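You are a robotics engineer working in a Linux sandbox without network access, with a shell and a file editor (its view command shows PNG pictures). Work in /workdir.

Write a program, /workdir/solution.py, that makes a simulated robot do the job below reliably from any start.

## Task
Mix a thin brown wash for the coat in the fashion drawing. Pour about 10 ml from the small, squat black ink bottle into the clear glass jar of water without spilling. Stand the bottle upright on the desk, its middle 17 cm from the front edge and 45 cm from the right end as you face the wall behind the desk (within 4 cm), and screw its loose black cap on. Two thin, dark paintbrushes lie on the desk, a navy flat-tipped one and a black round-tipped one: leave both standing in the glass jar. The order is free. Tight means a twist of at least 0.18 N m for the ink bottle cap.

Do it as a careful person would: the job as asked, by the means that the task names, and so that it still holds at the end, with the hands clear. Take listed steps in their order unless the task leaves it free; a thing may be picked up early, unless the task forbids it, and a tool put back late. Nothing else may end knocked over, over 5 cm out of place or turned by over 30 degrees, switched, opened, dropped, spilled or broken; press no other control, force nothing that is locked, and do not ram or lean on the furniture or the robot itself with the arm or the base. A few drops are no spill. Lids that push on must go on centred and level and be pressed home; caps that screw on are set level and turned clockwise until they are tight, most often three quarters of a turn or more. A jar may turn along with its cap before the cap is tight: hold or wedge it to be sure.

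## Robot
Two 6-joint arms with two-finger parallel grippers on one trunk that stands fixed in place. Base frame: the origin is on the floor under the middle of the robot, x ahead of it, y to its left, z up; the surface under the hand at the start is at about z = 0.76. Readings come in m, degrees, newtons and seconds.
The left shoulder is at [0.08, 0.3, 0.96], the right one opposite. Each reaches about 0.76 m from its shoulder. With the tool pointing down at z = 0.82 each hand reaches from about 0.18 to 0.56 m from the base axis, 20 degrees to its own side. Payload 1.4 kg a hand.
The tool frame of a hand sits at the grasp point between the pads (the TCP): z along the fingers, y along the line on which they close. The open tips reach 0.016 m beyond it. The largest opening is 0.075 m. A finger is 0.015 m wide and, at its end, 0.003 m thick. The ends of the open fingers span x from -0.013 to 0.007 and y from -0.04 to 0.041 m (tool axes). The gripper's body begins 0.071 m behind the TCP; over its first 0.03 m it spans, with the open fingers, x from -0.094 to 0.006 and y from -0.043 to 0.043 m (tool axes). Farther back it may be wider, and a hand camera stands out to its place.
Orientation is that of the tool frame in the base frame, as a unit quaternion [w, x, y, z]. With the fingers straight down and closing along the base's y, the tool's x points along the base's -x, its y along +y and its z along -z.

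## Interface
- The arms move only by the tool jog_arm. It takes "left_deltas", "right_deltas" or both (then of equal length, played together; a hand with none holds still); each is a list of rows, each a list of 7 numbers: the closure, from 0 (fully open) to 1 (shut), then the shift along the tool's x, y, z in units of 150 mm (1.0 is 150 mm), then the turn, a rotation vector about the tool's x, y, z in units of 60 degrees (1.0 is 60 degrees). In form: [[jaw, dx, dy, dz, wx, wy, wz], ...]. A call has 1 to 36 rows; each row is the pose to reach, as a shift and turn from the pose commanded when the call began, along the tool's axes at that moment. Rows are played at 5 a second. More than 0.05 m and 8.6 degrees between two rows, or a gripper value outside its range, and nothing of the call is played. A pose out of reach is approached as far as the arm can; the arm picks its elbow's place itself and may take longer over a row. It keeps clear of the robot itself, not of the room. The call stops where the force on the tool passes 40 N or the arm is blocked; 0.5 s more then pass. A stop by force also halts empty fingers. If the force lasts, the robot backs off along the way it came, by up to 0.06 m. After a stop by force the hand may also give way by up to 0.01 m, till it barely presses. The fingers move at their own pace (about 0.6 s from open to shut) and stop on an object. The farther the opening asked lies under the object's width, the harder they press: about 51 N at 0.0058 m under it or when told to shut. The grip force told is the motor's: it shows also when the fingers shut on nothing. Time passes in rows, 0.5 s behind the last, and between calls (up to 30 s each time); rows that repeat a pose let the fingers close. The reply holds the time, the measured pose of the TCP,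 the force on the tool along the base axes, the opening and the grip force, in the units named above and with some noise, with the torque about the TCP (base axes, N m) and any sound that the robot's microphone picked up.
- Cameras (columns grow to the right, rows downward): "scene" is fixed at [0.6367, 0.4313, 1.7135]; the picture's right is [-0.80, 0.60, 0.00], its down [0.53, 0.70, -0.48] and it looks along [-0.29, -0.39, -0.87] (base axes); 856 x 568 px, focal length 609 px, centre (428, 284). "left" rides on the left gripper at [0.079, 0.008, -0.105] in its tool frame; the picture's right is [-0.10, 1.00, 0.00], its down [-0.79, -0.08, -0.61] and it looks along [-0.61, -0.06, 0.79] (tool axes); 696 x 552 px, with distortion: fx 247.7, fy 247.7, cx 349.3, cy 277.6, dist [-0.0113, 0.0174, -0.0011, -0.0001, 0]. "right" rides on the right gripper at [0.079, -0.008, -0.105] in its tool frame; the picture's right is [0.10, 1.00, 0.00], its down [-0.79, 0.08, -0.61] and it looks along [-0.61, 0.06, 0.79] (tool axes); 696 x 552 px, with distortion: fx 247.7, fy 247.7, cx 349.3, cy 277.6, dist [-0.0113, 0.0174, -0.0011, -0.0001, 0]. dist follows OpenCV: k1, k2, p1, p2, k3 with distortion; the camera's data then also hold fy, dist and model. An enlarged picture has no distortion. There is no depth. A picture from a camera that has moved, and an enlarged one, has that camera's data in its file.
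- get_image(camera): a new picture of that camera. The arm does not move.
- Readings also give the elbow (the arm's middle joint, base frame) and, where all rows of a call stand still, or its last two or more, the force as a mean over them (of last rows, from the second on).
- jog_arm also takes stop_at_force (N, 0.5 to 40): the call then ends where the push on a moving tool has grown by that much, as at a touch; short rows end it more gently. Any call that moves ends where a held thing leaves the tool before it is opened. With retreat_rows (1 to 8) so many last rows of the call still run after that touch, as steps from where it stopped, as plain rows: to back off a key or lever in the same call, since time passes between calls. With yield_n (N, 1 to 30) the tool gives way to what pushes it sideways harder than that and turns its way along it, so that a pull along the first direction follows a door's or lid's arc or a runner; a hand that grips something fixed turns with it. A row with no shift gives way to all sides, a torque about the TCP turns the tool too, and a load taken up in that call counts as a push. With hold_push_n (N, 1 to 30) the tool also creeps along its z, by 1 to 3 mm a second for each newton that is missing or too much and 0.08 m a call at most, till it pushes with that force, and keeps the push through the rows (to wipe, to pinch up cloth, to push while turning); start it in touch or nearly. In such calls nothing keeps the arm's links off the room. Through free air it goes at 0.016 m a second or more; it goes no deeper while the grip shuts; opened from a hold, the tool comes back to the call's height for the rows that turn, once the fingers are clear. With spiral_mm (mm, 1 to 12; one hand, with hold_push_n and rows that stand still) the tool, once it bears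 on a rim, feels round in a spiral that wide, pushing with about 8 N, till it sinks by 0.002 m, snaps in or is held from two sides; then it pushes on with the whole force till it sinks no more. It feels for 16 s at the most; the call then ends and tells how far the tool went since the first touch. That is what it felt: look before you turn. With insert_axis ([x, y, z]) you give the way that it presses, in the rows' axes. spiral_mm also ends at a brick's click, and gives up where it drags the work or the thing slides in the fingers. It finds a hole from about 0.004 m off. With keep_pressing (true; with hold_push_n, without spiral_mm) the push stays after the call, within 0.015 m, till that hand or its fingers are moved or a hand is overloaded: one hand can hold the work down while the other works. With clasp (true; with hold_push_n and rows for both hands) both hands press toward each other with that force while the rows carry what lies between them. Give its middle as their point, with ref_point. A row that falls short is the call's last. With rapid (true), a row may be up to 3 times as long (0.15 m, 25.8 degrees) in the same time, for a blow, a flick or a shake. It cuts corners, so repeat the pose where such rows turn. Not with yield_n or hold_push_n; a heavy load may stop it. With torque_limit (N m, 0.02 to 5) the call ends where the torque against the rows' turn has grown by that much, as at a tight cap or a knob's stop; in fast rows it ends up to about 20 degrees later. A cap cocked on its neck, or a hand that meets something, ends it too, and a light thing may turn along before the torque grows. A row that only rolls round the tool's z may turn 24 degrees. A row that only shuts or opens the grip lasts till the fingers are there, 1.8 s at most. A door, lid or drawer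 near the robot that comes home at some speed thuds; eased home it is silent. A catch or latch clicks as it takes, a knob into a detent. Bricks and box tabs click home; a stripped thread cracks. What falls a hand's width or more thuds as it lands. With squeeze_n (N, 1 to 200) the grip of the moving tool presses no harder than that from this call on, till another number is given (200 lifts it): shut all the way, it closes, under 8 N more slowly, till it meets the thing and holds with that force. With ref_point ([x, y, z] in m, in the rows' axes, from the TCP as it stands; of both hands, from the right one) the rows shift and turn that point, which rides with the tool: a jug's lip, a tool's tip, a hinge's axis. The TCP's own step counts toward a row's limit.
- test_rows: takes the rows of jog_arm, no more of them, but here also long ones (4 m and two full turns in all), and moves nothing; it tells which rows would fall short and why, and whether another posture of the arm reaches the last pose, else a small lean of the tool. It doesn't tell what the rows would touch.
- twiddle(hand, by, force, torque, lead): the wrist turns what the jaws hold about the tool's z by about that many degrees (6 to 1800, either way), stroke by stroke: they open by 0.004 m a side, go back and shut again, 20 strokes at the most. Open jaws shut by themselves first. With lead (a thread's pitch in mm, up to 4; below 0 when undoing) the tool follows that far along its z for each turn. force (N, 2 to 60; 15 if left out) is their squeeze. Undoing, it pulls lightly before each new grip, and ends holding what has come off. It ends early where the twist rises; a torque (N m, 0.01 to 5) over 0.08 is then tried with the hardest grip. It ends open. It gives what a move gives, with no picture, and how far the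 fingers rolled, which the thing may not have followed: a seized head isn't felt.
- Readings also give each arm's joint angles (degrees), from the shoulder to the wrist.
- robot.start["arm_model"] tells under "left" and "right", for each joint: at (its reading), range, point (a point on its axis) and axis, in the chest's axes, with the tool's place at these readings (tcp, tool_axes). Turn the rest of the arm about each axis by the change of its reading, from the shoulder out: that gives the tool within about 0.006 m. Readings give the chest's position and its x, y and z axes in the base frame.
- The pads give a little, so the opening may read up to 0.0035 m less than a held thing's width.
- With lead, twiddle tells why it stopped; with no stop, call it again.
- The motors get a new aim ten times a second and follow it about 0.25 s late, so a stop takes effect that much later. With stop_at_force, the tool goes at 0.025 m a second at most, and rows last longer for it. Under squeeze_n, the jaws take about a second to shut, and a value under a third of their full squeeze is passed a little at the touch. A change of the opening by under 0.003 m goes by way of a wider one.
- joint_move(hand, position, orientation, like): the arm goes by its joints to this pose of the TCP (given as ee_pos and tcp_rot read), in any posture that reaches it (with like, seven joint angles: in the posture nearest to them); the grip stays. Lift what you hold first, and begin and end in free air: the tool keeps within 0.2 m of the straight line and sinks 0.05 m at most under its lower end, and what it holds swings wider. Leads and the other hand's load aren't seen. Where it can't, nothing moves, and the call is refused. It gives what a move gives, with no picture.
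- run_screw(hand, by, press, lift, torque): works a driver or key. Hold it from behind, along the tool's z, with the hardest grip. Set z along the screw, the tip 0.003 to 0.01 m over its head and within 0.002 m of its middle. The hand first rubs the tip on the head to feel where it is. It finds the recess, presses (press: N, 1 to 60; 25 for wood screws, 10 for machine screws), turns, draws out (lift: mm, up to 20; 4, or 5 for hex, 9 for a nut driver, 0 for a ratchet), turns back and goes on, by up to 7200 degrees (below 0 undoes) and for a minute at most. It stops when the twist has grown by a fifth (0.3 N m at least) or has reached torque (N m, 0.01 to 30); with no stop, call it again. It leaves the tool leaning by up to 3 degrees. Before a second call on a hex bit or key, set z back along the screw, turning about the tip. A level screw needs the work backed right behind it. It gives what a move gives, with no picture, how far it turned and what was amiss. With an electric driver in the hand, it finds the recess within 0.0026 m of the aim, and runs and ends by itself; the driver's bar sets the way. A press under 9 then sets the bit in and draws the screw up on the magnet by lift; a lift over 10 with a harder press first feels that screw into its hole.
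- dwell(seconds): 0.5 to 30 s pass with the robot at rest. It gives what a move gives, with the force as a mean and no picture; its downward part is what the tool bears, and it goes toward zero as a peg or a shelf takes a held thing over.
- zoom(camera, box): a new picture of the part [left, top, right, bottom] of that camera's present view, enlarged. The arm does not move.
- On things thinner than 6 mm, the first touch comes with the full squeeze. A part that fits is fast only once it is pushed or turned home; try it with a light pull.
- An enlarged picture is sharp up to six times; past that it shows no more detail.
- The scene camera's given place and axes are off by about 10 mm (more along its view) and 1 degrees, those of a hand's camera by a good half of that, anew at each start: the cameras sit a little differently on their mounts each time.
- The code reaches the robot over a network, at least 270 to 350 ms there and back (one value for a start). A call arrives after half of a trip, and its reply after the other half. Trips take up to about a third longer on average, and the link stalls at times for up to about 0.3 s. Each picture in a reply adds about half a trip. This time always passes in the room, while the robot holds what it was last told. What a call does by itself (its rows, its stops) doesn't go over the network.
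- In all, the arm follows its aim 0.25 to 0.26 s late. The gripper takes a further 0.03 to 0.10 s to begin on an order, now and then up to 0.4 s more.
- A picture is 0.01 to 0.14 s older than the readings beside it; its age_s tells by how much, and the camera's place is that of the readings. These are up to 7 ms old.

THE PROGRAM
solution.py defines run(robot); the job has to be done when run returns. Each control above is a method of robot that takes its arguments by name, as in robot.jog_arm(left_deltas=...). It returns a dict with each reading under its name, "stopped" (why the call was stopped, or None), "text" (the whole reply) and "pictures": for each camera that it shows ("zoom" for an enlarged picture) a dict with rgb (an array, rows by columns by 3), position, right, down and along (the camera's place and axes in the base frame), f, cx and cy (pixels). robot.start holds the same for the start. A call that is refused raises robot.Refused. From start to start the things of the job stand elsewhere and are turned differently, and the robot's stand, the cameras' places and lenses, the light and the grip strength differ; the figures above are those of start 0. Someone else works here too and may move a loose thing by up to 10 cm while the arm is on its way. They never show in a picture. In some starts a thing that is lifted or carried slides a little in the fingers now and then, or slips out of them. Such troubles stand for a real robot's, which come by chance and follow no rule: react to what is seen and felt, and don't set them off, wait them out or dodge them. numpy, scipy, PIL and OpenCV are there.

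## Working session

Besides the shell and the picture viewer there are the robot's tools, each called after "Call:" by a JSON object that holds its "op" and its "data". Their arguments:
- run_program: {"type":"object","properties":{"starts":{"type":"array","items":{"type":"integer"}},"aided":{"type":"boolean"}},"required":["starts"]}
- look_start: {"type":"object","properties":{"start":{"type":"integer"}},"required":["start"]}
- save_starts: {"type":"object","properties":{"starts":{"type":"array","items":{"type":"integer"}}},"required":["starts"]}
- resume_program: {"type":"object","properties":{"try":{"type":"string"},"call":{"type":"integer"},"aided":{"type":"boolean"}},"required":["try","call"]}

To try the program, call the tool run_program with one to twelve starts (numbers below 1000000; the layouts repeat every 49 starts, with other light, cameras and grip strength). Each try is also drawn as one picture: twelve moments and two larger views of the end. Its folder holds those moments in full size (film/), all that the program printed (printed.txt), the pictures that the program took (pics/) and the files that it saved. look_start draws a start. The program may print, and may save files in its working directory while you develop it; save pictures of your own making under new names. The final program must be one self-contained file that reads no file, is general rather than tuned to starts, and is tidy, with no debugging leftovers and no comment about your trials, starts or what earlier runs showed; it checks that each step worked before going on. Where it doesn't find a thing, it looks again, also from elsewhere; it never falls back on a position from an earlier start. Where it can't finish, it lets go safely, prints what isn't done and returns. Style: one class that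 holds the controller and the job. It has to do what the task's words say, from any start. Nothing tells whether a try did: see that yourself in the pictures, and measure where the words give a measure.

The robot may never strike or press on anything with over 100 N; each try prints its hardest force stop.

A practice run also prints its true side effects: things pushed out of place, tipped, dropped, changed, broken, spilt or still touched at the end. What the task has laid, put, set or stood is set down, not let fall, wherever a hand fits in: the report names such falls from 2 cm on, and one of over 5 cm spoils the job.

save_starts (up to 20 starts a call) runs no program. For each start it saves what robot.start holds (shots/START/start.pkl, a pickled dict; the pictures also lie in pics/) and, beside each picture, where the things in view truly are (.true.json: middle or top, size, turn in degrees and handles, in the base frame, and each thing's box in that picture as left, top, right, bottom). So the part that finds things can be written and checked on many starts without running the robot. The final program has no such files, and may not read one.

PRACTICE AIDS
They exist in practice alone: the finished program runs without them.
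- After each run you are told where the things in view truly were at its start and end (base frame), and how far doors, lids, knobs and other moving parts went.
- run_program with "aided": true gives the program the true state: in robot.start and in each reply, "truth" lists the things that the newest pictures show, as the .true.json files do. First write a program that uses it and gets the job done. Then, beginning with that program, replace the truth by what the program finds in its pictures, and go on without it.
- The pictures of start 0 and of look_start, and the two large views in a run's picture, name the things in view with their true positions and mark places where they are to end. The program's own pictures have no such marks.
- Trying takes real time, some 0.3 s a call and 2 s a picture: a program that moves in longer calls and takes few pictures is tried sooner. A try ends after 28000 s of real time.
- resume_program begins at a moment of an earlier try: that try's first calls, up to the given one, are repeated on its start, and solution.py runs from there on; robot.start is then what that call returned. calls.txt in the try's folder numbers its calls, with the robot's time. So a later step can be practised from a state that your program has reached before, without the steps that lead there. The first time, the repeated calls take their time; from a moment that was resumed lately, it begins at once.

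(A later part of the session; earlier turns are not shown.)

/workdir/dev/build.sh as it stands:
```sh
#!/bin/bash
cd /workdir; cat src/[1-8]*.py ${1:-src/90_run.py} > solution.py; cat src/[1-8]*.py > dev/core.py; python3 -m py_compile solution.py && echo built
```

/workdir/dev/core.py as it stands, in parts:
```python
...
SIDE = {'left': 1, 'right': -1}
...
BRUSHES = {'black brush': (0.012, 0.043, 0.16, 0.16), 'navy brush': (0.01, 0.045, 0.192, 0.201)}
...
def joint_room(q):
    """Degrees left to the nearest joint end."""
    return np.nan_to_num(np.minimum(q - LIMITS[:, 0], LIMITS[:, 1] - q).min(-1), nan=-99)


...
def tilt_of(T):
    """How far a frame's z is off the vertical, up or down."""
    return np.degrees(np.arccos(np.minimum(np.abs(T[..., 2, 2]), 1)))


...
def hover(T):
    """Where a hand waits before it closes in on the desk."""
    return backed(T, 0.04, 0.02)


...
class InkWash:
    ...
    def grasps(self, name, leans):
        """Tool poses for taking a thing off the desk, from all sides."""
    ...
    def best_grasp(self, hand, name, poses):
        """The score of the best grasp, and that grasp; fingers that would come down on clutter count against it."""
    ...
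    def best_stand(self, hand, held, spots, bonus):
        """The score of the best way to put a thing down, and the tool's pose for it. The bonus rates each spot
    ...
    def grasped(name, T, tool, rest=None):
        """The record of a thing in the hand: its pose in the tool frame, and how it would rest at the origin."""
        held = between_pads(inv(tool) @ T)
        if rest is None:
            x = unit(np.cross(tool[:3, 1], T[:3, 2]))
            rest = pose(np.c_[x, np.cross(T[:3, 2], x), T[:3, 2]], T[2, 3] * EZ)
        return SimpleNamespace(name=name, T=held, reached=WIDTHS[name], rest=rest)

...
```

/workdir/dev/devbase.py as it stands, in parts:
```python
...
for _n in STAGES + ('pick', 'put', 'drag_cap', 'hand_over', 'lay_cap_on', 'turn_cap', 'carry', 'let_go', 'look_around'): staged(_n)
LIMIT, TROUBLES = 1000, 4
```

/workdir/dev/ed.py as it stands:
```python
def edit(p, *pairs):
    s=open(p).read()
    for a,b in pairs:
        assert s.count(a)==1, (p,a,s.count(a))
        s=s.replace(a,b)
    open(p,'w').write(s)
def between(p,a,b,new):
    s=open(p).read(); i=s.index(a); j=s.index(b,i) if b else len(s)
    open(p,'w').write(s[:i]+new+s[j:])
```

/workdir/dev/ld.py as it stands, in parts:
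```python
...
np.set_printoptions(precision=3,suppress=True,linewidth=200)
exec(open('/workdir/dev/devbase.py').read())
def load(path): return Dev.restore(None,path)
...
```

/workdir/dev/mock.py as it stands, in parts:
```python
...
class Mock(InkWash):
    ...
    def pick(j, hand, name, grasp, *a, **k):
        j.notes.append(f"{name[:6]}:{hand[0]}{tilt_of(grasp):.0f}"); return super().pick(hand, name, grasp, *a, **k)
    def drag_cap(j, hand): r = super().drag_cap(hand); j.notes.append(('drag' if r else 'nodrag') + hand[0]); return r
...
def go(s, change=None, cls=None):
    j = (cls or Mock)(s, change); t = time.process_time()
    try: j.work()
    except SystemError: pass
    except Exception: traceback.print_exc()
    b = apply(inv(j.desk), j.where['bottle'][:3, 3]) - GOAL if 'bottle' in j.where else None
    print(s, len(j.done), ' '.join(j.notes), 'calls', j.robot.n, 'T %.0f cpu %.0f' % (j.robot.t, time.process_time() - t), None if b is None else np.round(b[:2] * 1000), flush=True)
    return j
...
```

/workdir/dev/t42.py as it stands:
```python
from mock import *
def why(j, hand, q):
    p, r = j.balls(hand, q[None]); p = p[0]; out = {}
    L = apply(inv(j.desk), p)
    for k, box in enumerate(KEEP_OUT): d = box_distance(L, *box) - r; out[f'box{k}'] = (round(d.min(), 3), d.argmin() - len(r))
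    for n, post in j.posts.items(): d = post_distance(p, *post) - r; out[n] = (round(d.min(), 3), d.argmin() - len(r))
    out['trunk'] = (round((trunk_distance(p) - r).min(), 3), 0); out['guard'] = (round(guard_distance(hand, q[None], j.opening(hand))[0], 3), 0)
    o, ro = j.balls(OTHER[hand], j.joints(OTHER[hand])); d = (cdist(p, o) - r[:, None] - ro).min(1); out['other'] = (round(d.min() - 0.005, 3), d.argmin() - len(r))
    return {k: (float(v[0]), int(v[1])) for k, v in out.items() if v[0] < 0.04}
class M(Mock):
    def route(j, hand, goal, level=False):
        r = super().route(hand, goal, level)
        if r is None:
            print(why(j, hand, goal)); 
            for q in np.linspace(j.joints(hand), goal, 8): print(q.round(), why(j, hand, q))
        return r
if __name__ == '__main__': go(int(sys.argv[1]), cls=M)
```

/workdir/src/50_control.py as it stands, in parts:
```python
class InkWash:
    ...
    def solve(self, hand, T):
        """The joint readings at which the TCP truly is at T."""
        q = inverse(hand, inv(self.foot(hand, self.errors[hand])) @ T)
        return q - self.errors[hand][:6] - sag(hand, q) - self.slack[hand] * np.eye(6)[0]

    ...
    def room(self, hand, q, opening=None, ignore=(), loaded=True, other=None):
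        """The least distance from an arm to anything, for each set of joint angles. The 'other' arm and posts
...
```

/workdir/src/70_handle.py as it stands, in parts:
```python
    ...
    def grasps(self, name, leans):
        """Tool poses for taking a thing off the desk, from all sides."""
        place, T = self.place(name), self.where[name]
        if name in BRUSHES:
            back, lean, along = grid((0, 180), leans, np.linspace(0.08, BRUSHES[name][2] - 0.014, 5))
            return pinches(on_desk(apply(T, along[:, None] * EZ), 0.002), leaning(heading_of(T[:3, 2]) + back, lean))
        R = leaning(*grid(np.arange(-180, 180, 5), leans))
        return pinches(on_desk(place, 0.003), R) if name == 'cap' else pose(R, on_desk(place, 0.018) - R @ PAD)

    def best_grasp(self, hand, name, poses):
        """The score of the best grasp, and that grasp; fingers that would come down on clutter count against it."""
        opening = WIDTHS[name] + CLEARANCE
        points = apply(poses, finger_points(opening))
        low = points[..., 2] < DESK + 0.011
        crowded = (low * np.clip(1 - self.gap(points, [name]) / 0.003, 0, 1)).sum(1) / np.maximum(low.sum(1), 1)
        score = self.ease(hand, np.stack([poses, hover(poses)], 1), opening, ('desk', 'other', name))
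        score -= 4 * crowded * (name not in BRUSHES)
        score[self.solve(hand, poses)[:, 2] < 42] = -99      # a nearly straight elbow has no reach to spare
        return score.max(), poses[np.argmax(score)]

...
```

```bash
cd /workdir && python3 - <<'EOF'
import sys; sys.path.insert(0,'dev')
from ed import *
edit('src/70_handle.py',
('''        score -= 4 * crowded * (name not in BRUSHES)
''','''        score -= 4 * crowded * (name not in BRUSHES)
        score[self.solve(hand, poses)[:, 2] < 42] = -99      # a nearly straight elbow has no reach to spare
'''))
EOF
dev/build.sh; cd dev; export OMP_NUM_THREADS=1; (SEED=4 python3 mock.py $(seq 0 2 48) > /tmp/m0.txt 2>&1) & SEED=4 python3 mock.py $(seq 1 2 47) > /tmp/m1.txt 2>&1; wait; cat /tmp/m0.txt /tmp/m1.txt | grep -v "The job is done" | sort -n | cut -c1-220
```

```text
built
0 8 bottle:r8 cap:l43 brace1.2r bottle:r0 black :l10 navy b:l0 noobs calls 138 T 411 cpu 15 [0. 0.]
1 8 bottle:r0 bottle:l8 noobs dragl cap:l40 brace1.5r bottle:r0 black :l20 noobs navy b:l10 noobs calls 160 T 461 cpu 16 [-0. -0.]
2 8 bottle:r8 dragl cap:l43 brace1.0r bottle:r0 black :l20 navy b:r10 noobs calls 157 T 459 cpu 22 [-1. -0.]
3 8 bottle:r15 bottle:l8 noobs cap:l43 brace1.5r black :l10 navy b:r0 calls 149 T 444 cpu 16 [-19.   1.]
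4 8 bottle:r0 nodragl dragr cap:r43 cap:r0 brace1.5r black :l20 noobs navy b:l0 noobs calls 151 T 440 cpu 13 [-23.  -0.]
5 1 TROUBLE the bottle cannot be brought to its place calls 6 T 12 cpu 1 [  40. -128.]
6 8 bottle:r8 noobs cap:l47 brace0.9r bottle:r0 black :l10 navy b:r10 calls 146 T 430 cpu 17 [-1. -1.]
7 8 bottle:r8 noobs cap:l43 brace1.1r bottle:r0 black :l10 navy b:r0 calls 143 T 423 cpu 16 [-1. -0.]
8 8 bottle:r42 bottle:l8 dragl cap:l43 brace1.5r bottle:r0 black :l20 noobs navy b:r10 noobs calls 166 T 502 cpu 17 [0. 0.]
9 8 bottle:r42 bottle:l0 cap:l40 brace0.8l bottle:r30 black :l0 navy b:l0 calls 166 T 481 cpu 16 [-0.  0.]
10 8 bottle:r0 cap:l43 brace1.5r black :l10 navy b:l10 calls 128 T 382 cpu 12 [-19.   2.]
11 8 bottle:r0 cap:l43 brace1.5r black :l10 noobs navy b:l10 calls 123 T 367 cpu 12 [-19.   2.]
12 8 bottle:r8 cap:l45 brace1.2r bottle:r0 black :l10 noobs navy b:l0 noobs calls 141 T 419 cpu 15 [1. 0.]
13 8 bottle:r8 cap:l40 brace1.1r black :l0 navy b:r0 navy b:r0 calls 151 T 430 cpu 21 [ -4. -21.]
14 8 bottle:r8 cap:l45 brace1.0r bottle:r0 black :l10 noobs navy b:r0 calls 141 T 421 cpu 17 [-0. -0.]
15 8 bottle:r0 cap:l45 brace1.5r black :l10 noobs navy b:l0 noobs calls 125 T 364 cpu 12 [-19.   1.]
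16 8 bottle:r8 dragl cap:l43 brace0.9r bottle:r0 black :l20 navy b:r10 noobs calls 158 T 452 cpu 13 [-1. -0.]
17 8 bottle:r0 cap:l43 brace1.5r bottle:r0 black :l10 navy b:r0 calls 151 T 435 cpu 14 [-1. -0.]
18 8 bottle:r0 cap:l43 brace0.8r bottle:r0 black :l0 navy b:l0 noobs calls 144 T 434 cpu 14 [0. 0.]
19 8 bottle:r8 dragl cap:l43 brace1.0r bottle:r0 black :l20 navy b:l10 noobs calls 152 T 455 cpu 12 [-0. -0.]
20 8 bottle:r8 cap:l47 brace1.0r bottle:r0 black :l10 noobs navy b:r10 noobs calls 141 T 409 cpu 13 [-0. -0.]
21 8 bottle:r0 cap:l45 brace1.5r black :l10 noobs navy b:r10 calls 130 T 382 cpu 11 [-24.  -0.]
22 8 bottle:r8 cap:l43 brace1.5r bottle:r0 black :l10 noobs navy b:l0 calls 140 T 410 cpu 14 [-1. -1.]
23 8 bottle:r0 cap:l43 brace1.5r black :l0 noobs navy b:r0 navy b:r0 calls 146 T 418 cpu 16 [15.  1.]
24 8 bottle:r0 dragl cap:l40 brace1.5r black :l20 noobs navy b:l0 calls 142 T 405 cpu 12 [-26.  -0.]
25 8 bottle:r0 noobs cap:l43 brace1.5r black :l0 noobs navy b:r0 navy b:r0 calls 143 T 419 cpu 20 [16.  1.]
26 8 bottle:r0 bottle:l8 nodragl dragr cap:r43 cap:r0 brace1.5r bottle:r0 black :l10 noobs navy b:r0 calls 191 T 557 cpu 21 [-1. -0.]
27 8 bottle:r0 cap:l45 brace1.5r black :l10 noobs navy b:l0 noobs calls 120 T 359 cpu 12 [-19.   2.]
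28 1 TROUBLE the bottle cannot be brought to its place calls 6 T 12 cpu 2 [  46. -131.]
29 8 bottle:r49 bottle:r8 noobs cap:l40 brace1.0l bottle:r30 black :l0 navy b:r40 calls 154 T 442 cpu 15 [-0.  0.]
30 8 bottle:r0 dragl cap:l43 brace1.5r bottle:r0 black :l20 noobs navy b:l10 calls 157 T 459 cpu 14 [-1. -0.]
31 8 bottle:r8 dragl cap:l43 brace1.2r bottle:r0 black :l10 navy b:r0 noobs calls 154 T 461 cpu 15 [-0. -0.]
32 8 bottle:r8 noobs nodragl cap:r35 cap:r0 brace1.1r bottle:r0 black :r30 black :l0 navy b:r10 noobs calls 171 T 513 cpu 57 [ 0. -0.]
33 8 bottle:r0 cap:l47 brace1.5r black :l10 noobs navy b:l0 noobs calls 121 T 358 cpu 12 [-19.   3.]
34 8 bottle:r8 dragl cap:l43 brace1.1r bottle:r0 black :l20 navy b:r10 noobs calls 152 T 446 cpu 18 [-1. -0.]
35 8 bottle:r8 dragl cap:l43 brace1.0r bottle:r0 black :l10 navy b:r10 noobs calls 156 T 448 cpu 16 [ 0. -0.]
36 8 bottle:r8 dragl cap:l43 brace1.0r bottle:r0 black :l10 noobs navy b:r0 noobs calls 153 T 449 cpu 14 [-1. -0.]
37 8 bottle:r8 dragl cap:l43 brace0.9r bottle:r0 black :l10 navy b:r10 calls 158 T 464 cpu 17 [0. 0.]
38 8 bottle:r8 dragl cap:l43 brace1.0r bottle:r0 black :l20 noobs navy b:r0 noobs calls 152 T 440 cpu 15 [-1. -0.]
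39 8 bottle:r8 dragl cap:l45 brace1.5r bottle:r0 black :l20 navy b:l10 calls 163 T 472 cpu 15 [-1. -0.]
40 8 bottle:r0 nodragl dragr cap:r47 cap:r0 brace1.5r black :l20 noobs navy b:l10 noobs calls 156 T 446 cpu 13 [-24.  -1.]
41 8 bottle:r49 bottle:r8 cap:l40 brace1.0l bottle:r30 black :l0 navy b:r10 noobs calls 157 T 451 cpu 16 [-0.  0.]
42 8 bottle:r0 cap:l40 brace1.5r black :l0 navy b:r0 navy b:r0 calls 149 T 436 cpu 20 [15.  0.]
43 7 bottle:l8 noobs nodragr cap:l40 cap:l0 brace1.4l black :l10 TROUBLE the navy brush cannot be brought to its place calls 123 T 358 cpu 17 [ 3. 20.]
44 8 bottle:r8 dragl cap:l43 brace1.4r bottle:r0 black :l20 noobs navy b:r10 calls 154 T 449 cpu 18 [-1. -0.]
45 8 bottle:r8 cap:l43 brace1.1r bottle:r0 black :l0 navy b:l0 navy b:l0 calls 173 T 502 cpu 36 [-0. -0.]
46 8 bottle:r8 noobs dragl cap:l43 brace0.9r bottle:r0 black :l10 navy b:r10 noobs calls 151 T 441 cpu 16 [0. 0.]
47 8 bottle:r8 dragl cap:l43 brace0.7r bottle:r0 black :l20 navy b:r20 calls 159 T 458 cpu 17 [-1. -1.]
48 8 bottle:r0 cap:l43 brace0.8r bottle:r0 black :l10 noobs navy b:l0 noobs calls 137 T 397 cpu 16 [0. 0.]
```

```bash
cd /workdir && python3 - <<'EOF'
import sys; sys.path.insert(0,'dev')
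from ed import *
edit('src/70_handle.py',
('''        score[self.solve(hand, poses)[:, 2] < 42] = -99      # a nearly straight elbow has no reach to spare
''','''        score -= np.nan_to_num(np.maximum(45 - self.solve(hand, poses)[:, 2], 0) / 4)   # a straight elbow has no reach to spare
'''))
edit('dev/mock.py', ('''j.notes.append(f"{name[:6]}:{hand[0]}{tilt_of(grasp):.0f}")''', '''q3 = j.solve(hand, grasp)[2]; j.notes.append(f"{name[:6]}:{hand[0]}{tilt_of(grasp):.0f}" + (f"(q3={q3:.0f})" if q3 < 45 else ""))'''))
EOF
dev/build.sh; cd dev; export OMP_NUM_THREADS=1; (for s in 4 5; do SEED=$s TB=1 python3 mock.py 5 28 29 41; done > /tmp/m0.txt 2>&1) & (for s in 4 5 6; do SEED=$s TB=1 python3 mock.py 43 9; done > /tmp/m1.txt 2>&1); wait; cat /tmp/m0.txt /tmp/m1.txt | grep -v "The job is done" | cut -c1-220
```

```text
built
5 8 bottle:r49(q3=42) bottle:l0 cap:l40 brace1.2l bottle:r30 black :l0 navy b:l10 calls 168 T 487 cpu 17 [-0.  0.]
28 8 bottle:r49(q3=33) bottle:l0 cap:l40 brace1.2l bottle:r30 black :l0 navy b:l0 calls 165 T 485 cpu 17 [ 0. -0.]
29 8 bottle:r49 bottle:r8 noobs cap:l40 brace1.0l bottle:r30 black :l0 navy b:r40 calls 154 T 442 cpu 17 [-0.  0.]
41 8 bottle:r49(q3=45) bottle:r8 cap:l40 brace1.0l bottle:r30 black :l0 navy b:r10 noobs calls 159 T 454 cpu 15 [-0.  0.]
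5 8 bottle:r49 bottle:r8 noobs cap:l40 brace0.9l bottle:r30 black :l0 navy b:r20 noobs calls 155 T 447 cpu 16 [-0.  0.]
28 8 bottle:r49(q3=37) bottle:r8 cap:l40 brace1.3l bottle:r30 black :l0 navy b:l10 calls 166 T 480 cpu 16 [-0.  0.]
29 8 bottle:r42(q3=44) bottle:r8 cap:l40 brace0.7l bottle:r30 black :l0 navy b:r40 calls 158 T 464 cpu 16 [-0.  0.]
41 8 bottle:r49(q3=42) bottle:r8 cap:l40 brace1.4l bottle:r30 black :l0 navy b:r20 calls 163 T 470 cpu 15 [ 0. -0.]
Traceback (most recent call last):
  File "/workdir/dev/mock.py", line 93, in attempt
    try: step(*a)
         ~~~~^^^^
  File "/workdir/dev/core.py", line 2218, in stand_brush
    self.dip_brush(name)
    ~~~~~~~~~~~~~~^^^^^^
  File "/workdir/dev/core.py", line 2199, in dip_brush
    hand, grasp = self.brush_plan(name)
                  ~~~~~~~~~~~~~~~^^^^^^
  File "/workdir/dev/core.py", line 2175, in brush_plan
    self.carry(name, spots, bonus.reshape(len(spots), -1))
    ~~~~~~~~~~^^^^^^^^^^^^^^^^^^^^^^^^^^^^^^^^^^^^^^^^^^^^
  File "/workdir/dev/core.py", line 1729, in carry
    raise RuntimeError(f'the {name} cannot be brought to its place')
RuntimeError: the navy brush cannot be brought to its place
43 7 bottle:l8 noobs nodragr cap:l40 cap:l0 brace1.4l black :l10 TROUBLE the navy brush cannot be brought to its place calls 123 T 358 cpu 17 [ 3. 20.]
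9 8 bottle:r42(q3=44) bottle:l0 cap:l40 brace0.8l bottle:r30 black :l0 navy b:l0 calls 166 T 483 cpu 17 [-0.  0.]
43 8 bottle:l8 nodragr cap:l40 cap:l0 brace1.3l black :l10 navy b:l0 navy b:l10 calls 168 T 483 cpu 24 [ 2. 24.]
9 8 bottle:r49 bottle:r8 cap:l40 brace1.3l bottle:r30 black :l0 navy b:l10 calls 161 T 480 cpu 15 [-0.  0.]
43 8 bottle:l8 nodragr cap:l40 cap:l0 brace1.5l black :l10 navy b:l0 navy b:l10 calls 164 T 485 cpu 23 [ 2. 23.]
9 8 bottle:r49 bottle:r8 noobs cap:l40 brace1.1l bottle:r30 black :l0 navy b:r20 noobs calls 155 T 445 cpu 15 [-0.  0.]
```

View /workdir/shots/43/pics/000_scene.png

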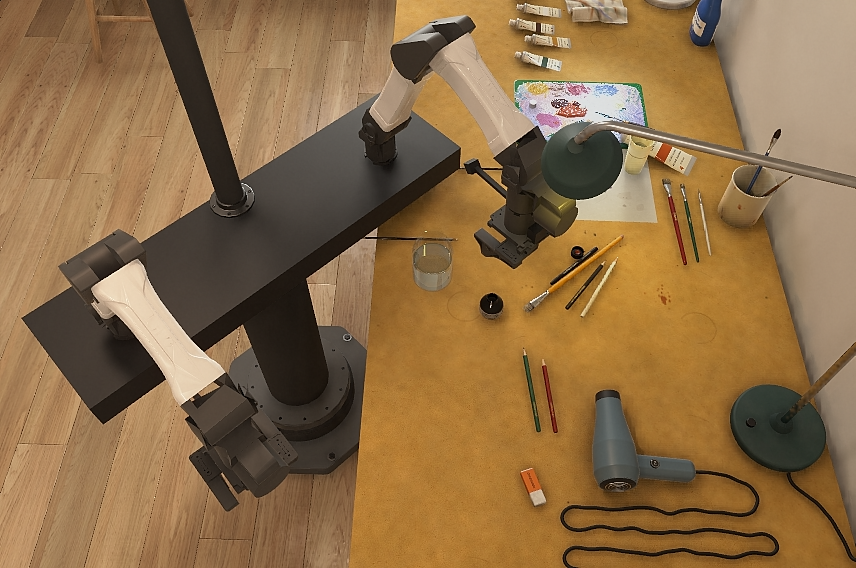

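```bash
cd /workdir && python3 - <<'EOF'
import sys; sys.path.insert(0,'dev')
from ed import *
edit('src/70_handle.py',
("np.linspace(0.08, BRUSHES[name][2] - 0.014, 5))", "np.linspace(0.05, BRUSHES[name][2] - 0.014, 7))"),
('''        score -= np.nan_to_num(np.maximum(45 - self.solve(hand, poses)[:, 2], 0) / 4)   # a straight elbow has no reach to spare
''','''        elbow = np.nan_to_num(self.solve(hand, poses)[:, 2])
        score -= np.maximum(45 - elbow, 0) / 4               # a straight elbow has no reach to spare
'''))
edit('dev/devbase.py', ("LIMIT, TROUBLES = 1000, 4", "LIMIT, TROUBLES = 1500, 4"))
EOF
dev/build.sh; cd dev; export OMP_NUM_THREADS=1; (for s in 4 7; do SEED=$s TB=1 python3 mock.py 43 25 13 45; done > /tmp/m0.txt 2>&1) & (for s in 8 9; do SEED=$s TB=1 python3 mock.py 43 23 42 0; done > /tmp/m1.txt 2>&1); wait; cat /tmp/m0.txt /tmp/m1.txt | grep -v "The job is done" | cut -c1-220
```

```text
built
Traceback (most recent call last):
  File "/workdir/dev/mock.py", line 93, in attempt
    try: step(*a)
         ~~~~^^^^
  File "/workdir/dev/core.py", line 2219, in stand_brush
    self.dip_brush(name)
    ~~~~~~~~~~~~~~^^^^^^
  File "/workdir/dev/core.py", line 2200, in dip_brush
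    hand, grasp = self.brush_plan(name)
                  ~~~~~~~~~~~~~~~^^^^^^
  File "/workdir/dev/core.py", line 2176, in brush_plan
    self.carry(name, spots, bonus.reshape(len(spots), -1))
    ~~~~~~~~~~^^^^^^^^^^^^^^^^^^^^^^^^^^^^^^^^^^^^^^^^^^^^
  File "/workdir/dev/core.py", line 1730, in carry
    raise RuntimeError(f'the {name} cannot be brought to its place')
RuntimeError: the navy brush cannot be brought to its place
43 7 bottle:l8 noobs nodragr cap:l40 cap:l0 brace1.4l black :l10 TROUBLE the navy brush cannot be brought to its place calls 123 T 358 cpu 18 [ 3. 20.]
25 8 bottle:r0 noobs cap:l43 brace1.5r black :l0 noobs navy b:l0 navy b:l0 noobs calls 136 T 394 cpu 21 [16.  1.]
13 8 bottle:r8 cap:l43 brace1.1r black :l0 navy b:r10 calls 135 T 392 cpu 15 [ -4. -21.]
45 8 bottle:r8 cap:l43 brace1.1r bottle:r0 black :l0 navy b:l0 navy b:l0 calls 174 T 498 cpu 38 [-0. -0.]
Traceback (most recent call last):
  File "/workdir/dev/mock.py", line 93, in attempt
    try: step(*a)
         ~~~~^^^^
  File "/workdir/dev/core.py", line 2219, in stand_brush
    self.dip_brush(name)
    ~~~~~~~~~~~~~~^^^^^^
  File "/workdir/dev/core.py", line 2200, in dip_brush
    hand, grasp = self.brush_plan(name)
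                  ~~~~~~~~~~~~~~~^^^^^^
  File "/workdir/dev/core.py", line 2176, in brush_plan
    self.carry(name, spots, bonus.reshape(len(spots), -1))
    ~~~~~~~~~~^^^^^^^^^^^^^^^^^^^^^^^^^^^^^^^^^^^^^^^^^^^^
  File "/workdir/dev/core.py", line 1730, in carry
    raise RuntimeError(f'the {name} cannot be brought to its place')
RuntimeError: the navy brush cannot be brought to its place
43 7 bottle:l8 noobs nodragr cap:l40 cap:l0 brace1.3l black :l10 TROUBLE the navy brush cannot be brought to its place calls 123 T 365 cpu 18 [ 2. 21.]
25 8 bottle:r8 cap:l43 brace1.5r black :l0 navy b:r0 navy b:r0 calls 144 T 429 cpu 27 [19.  1.]
13 8 bottle:r0 cap:l40 brace0.5r black :l0 noobs navy b:l0 navy b:l0 calls 159 T 445 cpu 24 [ -2. -14.]
45 8 bottle:r8 cap:l43 brace0.8r bottle:r0 black :l0 navy b:l0 navy b:l0 calls 160 T 476 cpu 36 [-0.  0.]
43 8 bottle:l8 nodragr cap:l40 cap:l0 brace1.4l black :l10 navy b:l0 navy b:l10 calls 169 T 493 cpu 27 [ 0. 26.]
23 8 bottle:r0 cap:l43 brace1.5r black :l0 navy b:l0 navy b:l0 noobs calls 142 T 424 cpu 22 [17.  1.]
42 8 bottle:r0 cap:l43 brace1.5r black :l0 navy b:l0 navy b:l0 noobs calls 143 T 414 cpu 23 [14. -0.]
0 8 bottle:r0 cap:l43 brace1.1r bottle:r0 black :l0 navy b:l0 noobs calls 142 T 414 cpu 17 [-1. -0.]
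43 8 bottle:l8 noobs nodragr cap:l40 cap:l0 brace1.4l black :l10 navy b:l0 navy b:l10 calls 164 T 481 cpu 26 [ 1. 24.]
23 8 bottle:r0 cap:l43 brace1.5r black :l10 noobs navy b:l0 navy b:l0 calls 144 T 413 cpu 24 [15.  1.]
42 8 bottle:r0 cap:l43 brace1.5r black :l0 navy b:l0 navy b:r0 calls 146 T 436 cpu 22 [20.  2.]
0 8 bottle:r8 cap:l43 brace1.1r bottle:r0 black :l10 navy b:r0 noobs calls 150 T 429 cpu 17 [-1. -1.]
```

```bash
cd /workdir/dev; cat > t43.py <<'EOF'
from t42 import *
class N(Mock):
    def carry(j, name, spots, bonus):
        if 'navy' in name:
            print(j.where[name], {k: v for k, v in j.posts.items() if isinstance(k, str)}, j.errors)
            for hand in SIDE:
                for lean in (0, 15, 30, 42, 49, 54):
                    G = j.grasps(name, [lean]); score, grasp = j.best_grasp(hand, name, G)
                    print(hand, lean, round(score, 2), j.best_stand(hand, j.grasped(name, j.where[name], grasp), spots, bonus)[0] if score > -9 else '')
                    if lean <= 15:
                        for g in G[[0, 1, 2, 7, 8, 9]]:
                            q = j.solve(hand, g); qh = j.solve(hand, hover(g))
                            print('    ', g[:3, 3], q.round(), joint_room(q).round(), joint_room(qh).round(), j.room(hand, [q, qh], 0.0216, ('desk', 'other')), why(j, hand, q) if joint_room(q) > 0 else '')
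            raise SystemError
        return super().carry(name, spots, bonus)
go(43, cls=N)
EOF
OMP_NUM_THREADS=1 SEED=4 python3 t43.py | cut -c1-260
```

```text
[[-0.    -0.706 -0.708  0.282]
 [-0.     0.708 -0.706  0.31 ]
 [ 1.    -0.    -0.     0.762]
 [ 0.     0.     0.     1.   ]] {'bottle': (array([0.426, 0.171, 0.76 ]), 0.024, 0.811), 'jar': (array([0.311, 0.211, 0.76 ]), 0.042, 0.87)} {'left': array([  0.529,   0.319,  -0.318,  -4.345,   1.695,   2.588,   0.231,  -0.276,  -0.417,   4.246,  -3.614,   6.
left 0 -99.0 
     [0.247 0.275 0.778] [-18.   5. 154.  27.  -2. 115.] 3.0 3.0 [-0.007  0.013] {'jar': (-0.019, -22), ('black brush', 1): (0.038, -8), ('black brush', 2): (0.035, -8), ('black brush', 3): (0.033, -8), ('black brush', 4): (0.032, -8), 'trunk': (-0.003, 0), 'g
     [0.231 0.26  0.778] [-24.   3. 155.  27.  -1. 109.] 9.0 9.0 [-0.02  -0.002] {'jar': (-0.012, -22), ('black brush', 3): (0.039, -8), ('black brush', 4): (0.038, -8), 'trunk': (-0.018, 0), 'guard': (-0.026, 0)}
     [0.216 0.245 0.778] [-31.   2. 157.  27.  -1. 102.] 16.0 16.0 [-0.029 -0.014] {'jar': (0.002, -22), 'trunk': (-0.033, 0), 'guard': (-0.027, 0)}
     [0.247 0.275 0.778] [  1.  14. 141.  30.  -2. -46.] 34.0 39.0 [0.002 0.019] {'jar': (-0.019, -23), 'trunk': (0.025, 0), 'guard': (0.038, 0)}
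     [0.231 0.26  0.778] [ -3.  12. 145.  29.  -2. -50.] 30.0 36.0 [0.002 0.019] {'jar': (-0.019, -25), 'trunk': (0.01, 0), 'guard': (0.023, 0)}
     [0.216 0.245 0.778] [ -7.   9. 148.  28.  -2. -54.] 27.0 33.0 [-0.005  0.019] {'jar': (-0.019, -27), 'trunk': (-0.005, 0), 'guard': (0.008, 0)}
left 15 -99.0 
     [0.245 0.274 0.779] [ -8.  10. 145.  40.  10. 126.] -8.0 -10.0 [-1. -1.] 
     [0.23  0.259 0.779] [-13.   7. 148.  38.  11. 121.] -3.0 -6.0 [-1. -1.] 
     [0.215 0.244 0.779] [-18.   5. 151.  36.  12. 116.] 2.0 -0.0 [-0.005 -1.   ] {'jar': (-0.008, -22), ('black brush', 1): (0.037, -8), ('black brush', 2): (0.034, -8), ('black brush', 3): (0.032, -8), ('black brush', 4): (0.032, -8), 'trunk': (-0.021, 0), '
     [0.248 0.276 0.779] [ -7.   6. 150.  19. -14. -53.] 25.0 30.0 [0.002 0.012] {'jar': (-0.018, -25), 'trunk': (0.006, 0), 'guard': (0.003, 0)}
     [0.233 0.261 0.779] [-12.   3. 153.  20. -14. -58.] 22.0 28.0 [-0.01   0.008] {'jar': (-0.018, -27), 'trunk': (-0.01, 0), 'guard': (-0.002, 0)}
     [0.218 0.246 0.779] [-18.   1. 155.  21. -15. -64.] 20.0 27.0 [-0.025  0.008] {'jar': (-0.018, -29), ('black brush', 4): (0.039, -8), 'trunk': (-0.025, 0), 'guard': (-0.003, 0)}
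left 30 -99.0 
left 42 -99.0 
left 49 -99.0 
left 54 -99.0 
right 0 -99.0 
     [0.247 0.275 0.778] [76. nan nan nan nan nan] -99.0 -99.0 [-1. -1.] 
     [0.231 0.26  0.778] [77. nan nan nan nan nan] -99.0 -99.0 [-1. -1.] 
     [0.216 0.245 0.778] [  78.   72.   36.   69.   -1. -148.] -30.0 -99.0 [-1. -1.] 
     [0.247 0.275 0.778] [72. nan nan nan nan nan] -99.0 -99.0 [-1. -1.] 
     [0.231 0.26  0.778] [73. nan nan nan nan nan] -99.0 -99.0 [-1. -1.] 
     [0.216 0.245 0.778] [73. nan nan nan nan nan] -99.0 -99.0 [-1. -1.] 
right 15 -99.0 
     [0.245 0.274 0.779] [74. nan nan nan nan nan] -99.0 -99.0 [-1. -1.] 
     [0.23  0.259 0.779] [75. nan nan nan nan nan] -99.0 -99.0 [-1. -1.] 
     [0.215 0.244 0.779] [76. nan nan nan nan nan] -99.0 -99.0 [-1. -1.] 
     [0.248 0.276 0.779] [73. nan nan nan nan nan] -99.0 -99.0 [-1. -1.] 
     [0.233 0.261 0.779] [74. nan nan nan nan nan] -99.0 -99.0 [-1. -1.] 
     [0.218 0.246 0.779] [76. nan nan nan nan nan] -99.0 -99.0 [-1. -1.] 
right 30 -99.0 
right 42 -99.0 
right 49 -99.0 
right 54 -99.0 
43 7 bottle:l8 noobs nodragr cap:l40 cap:l0 brace1.4l black :l10 calls 123 T 358 cpu 17 [ 3. 20.]
```

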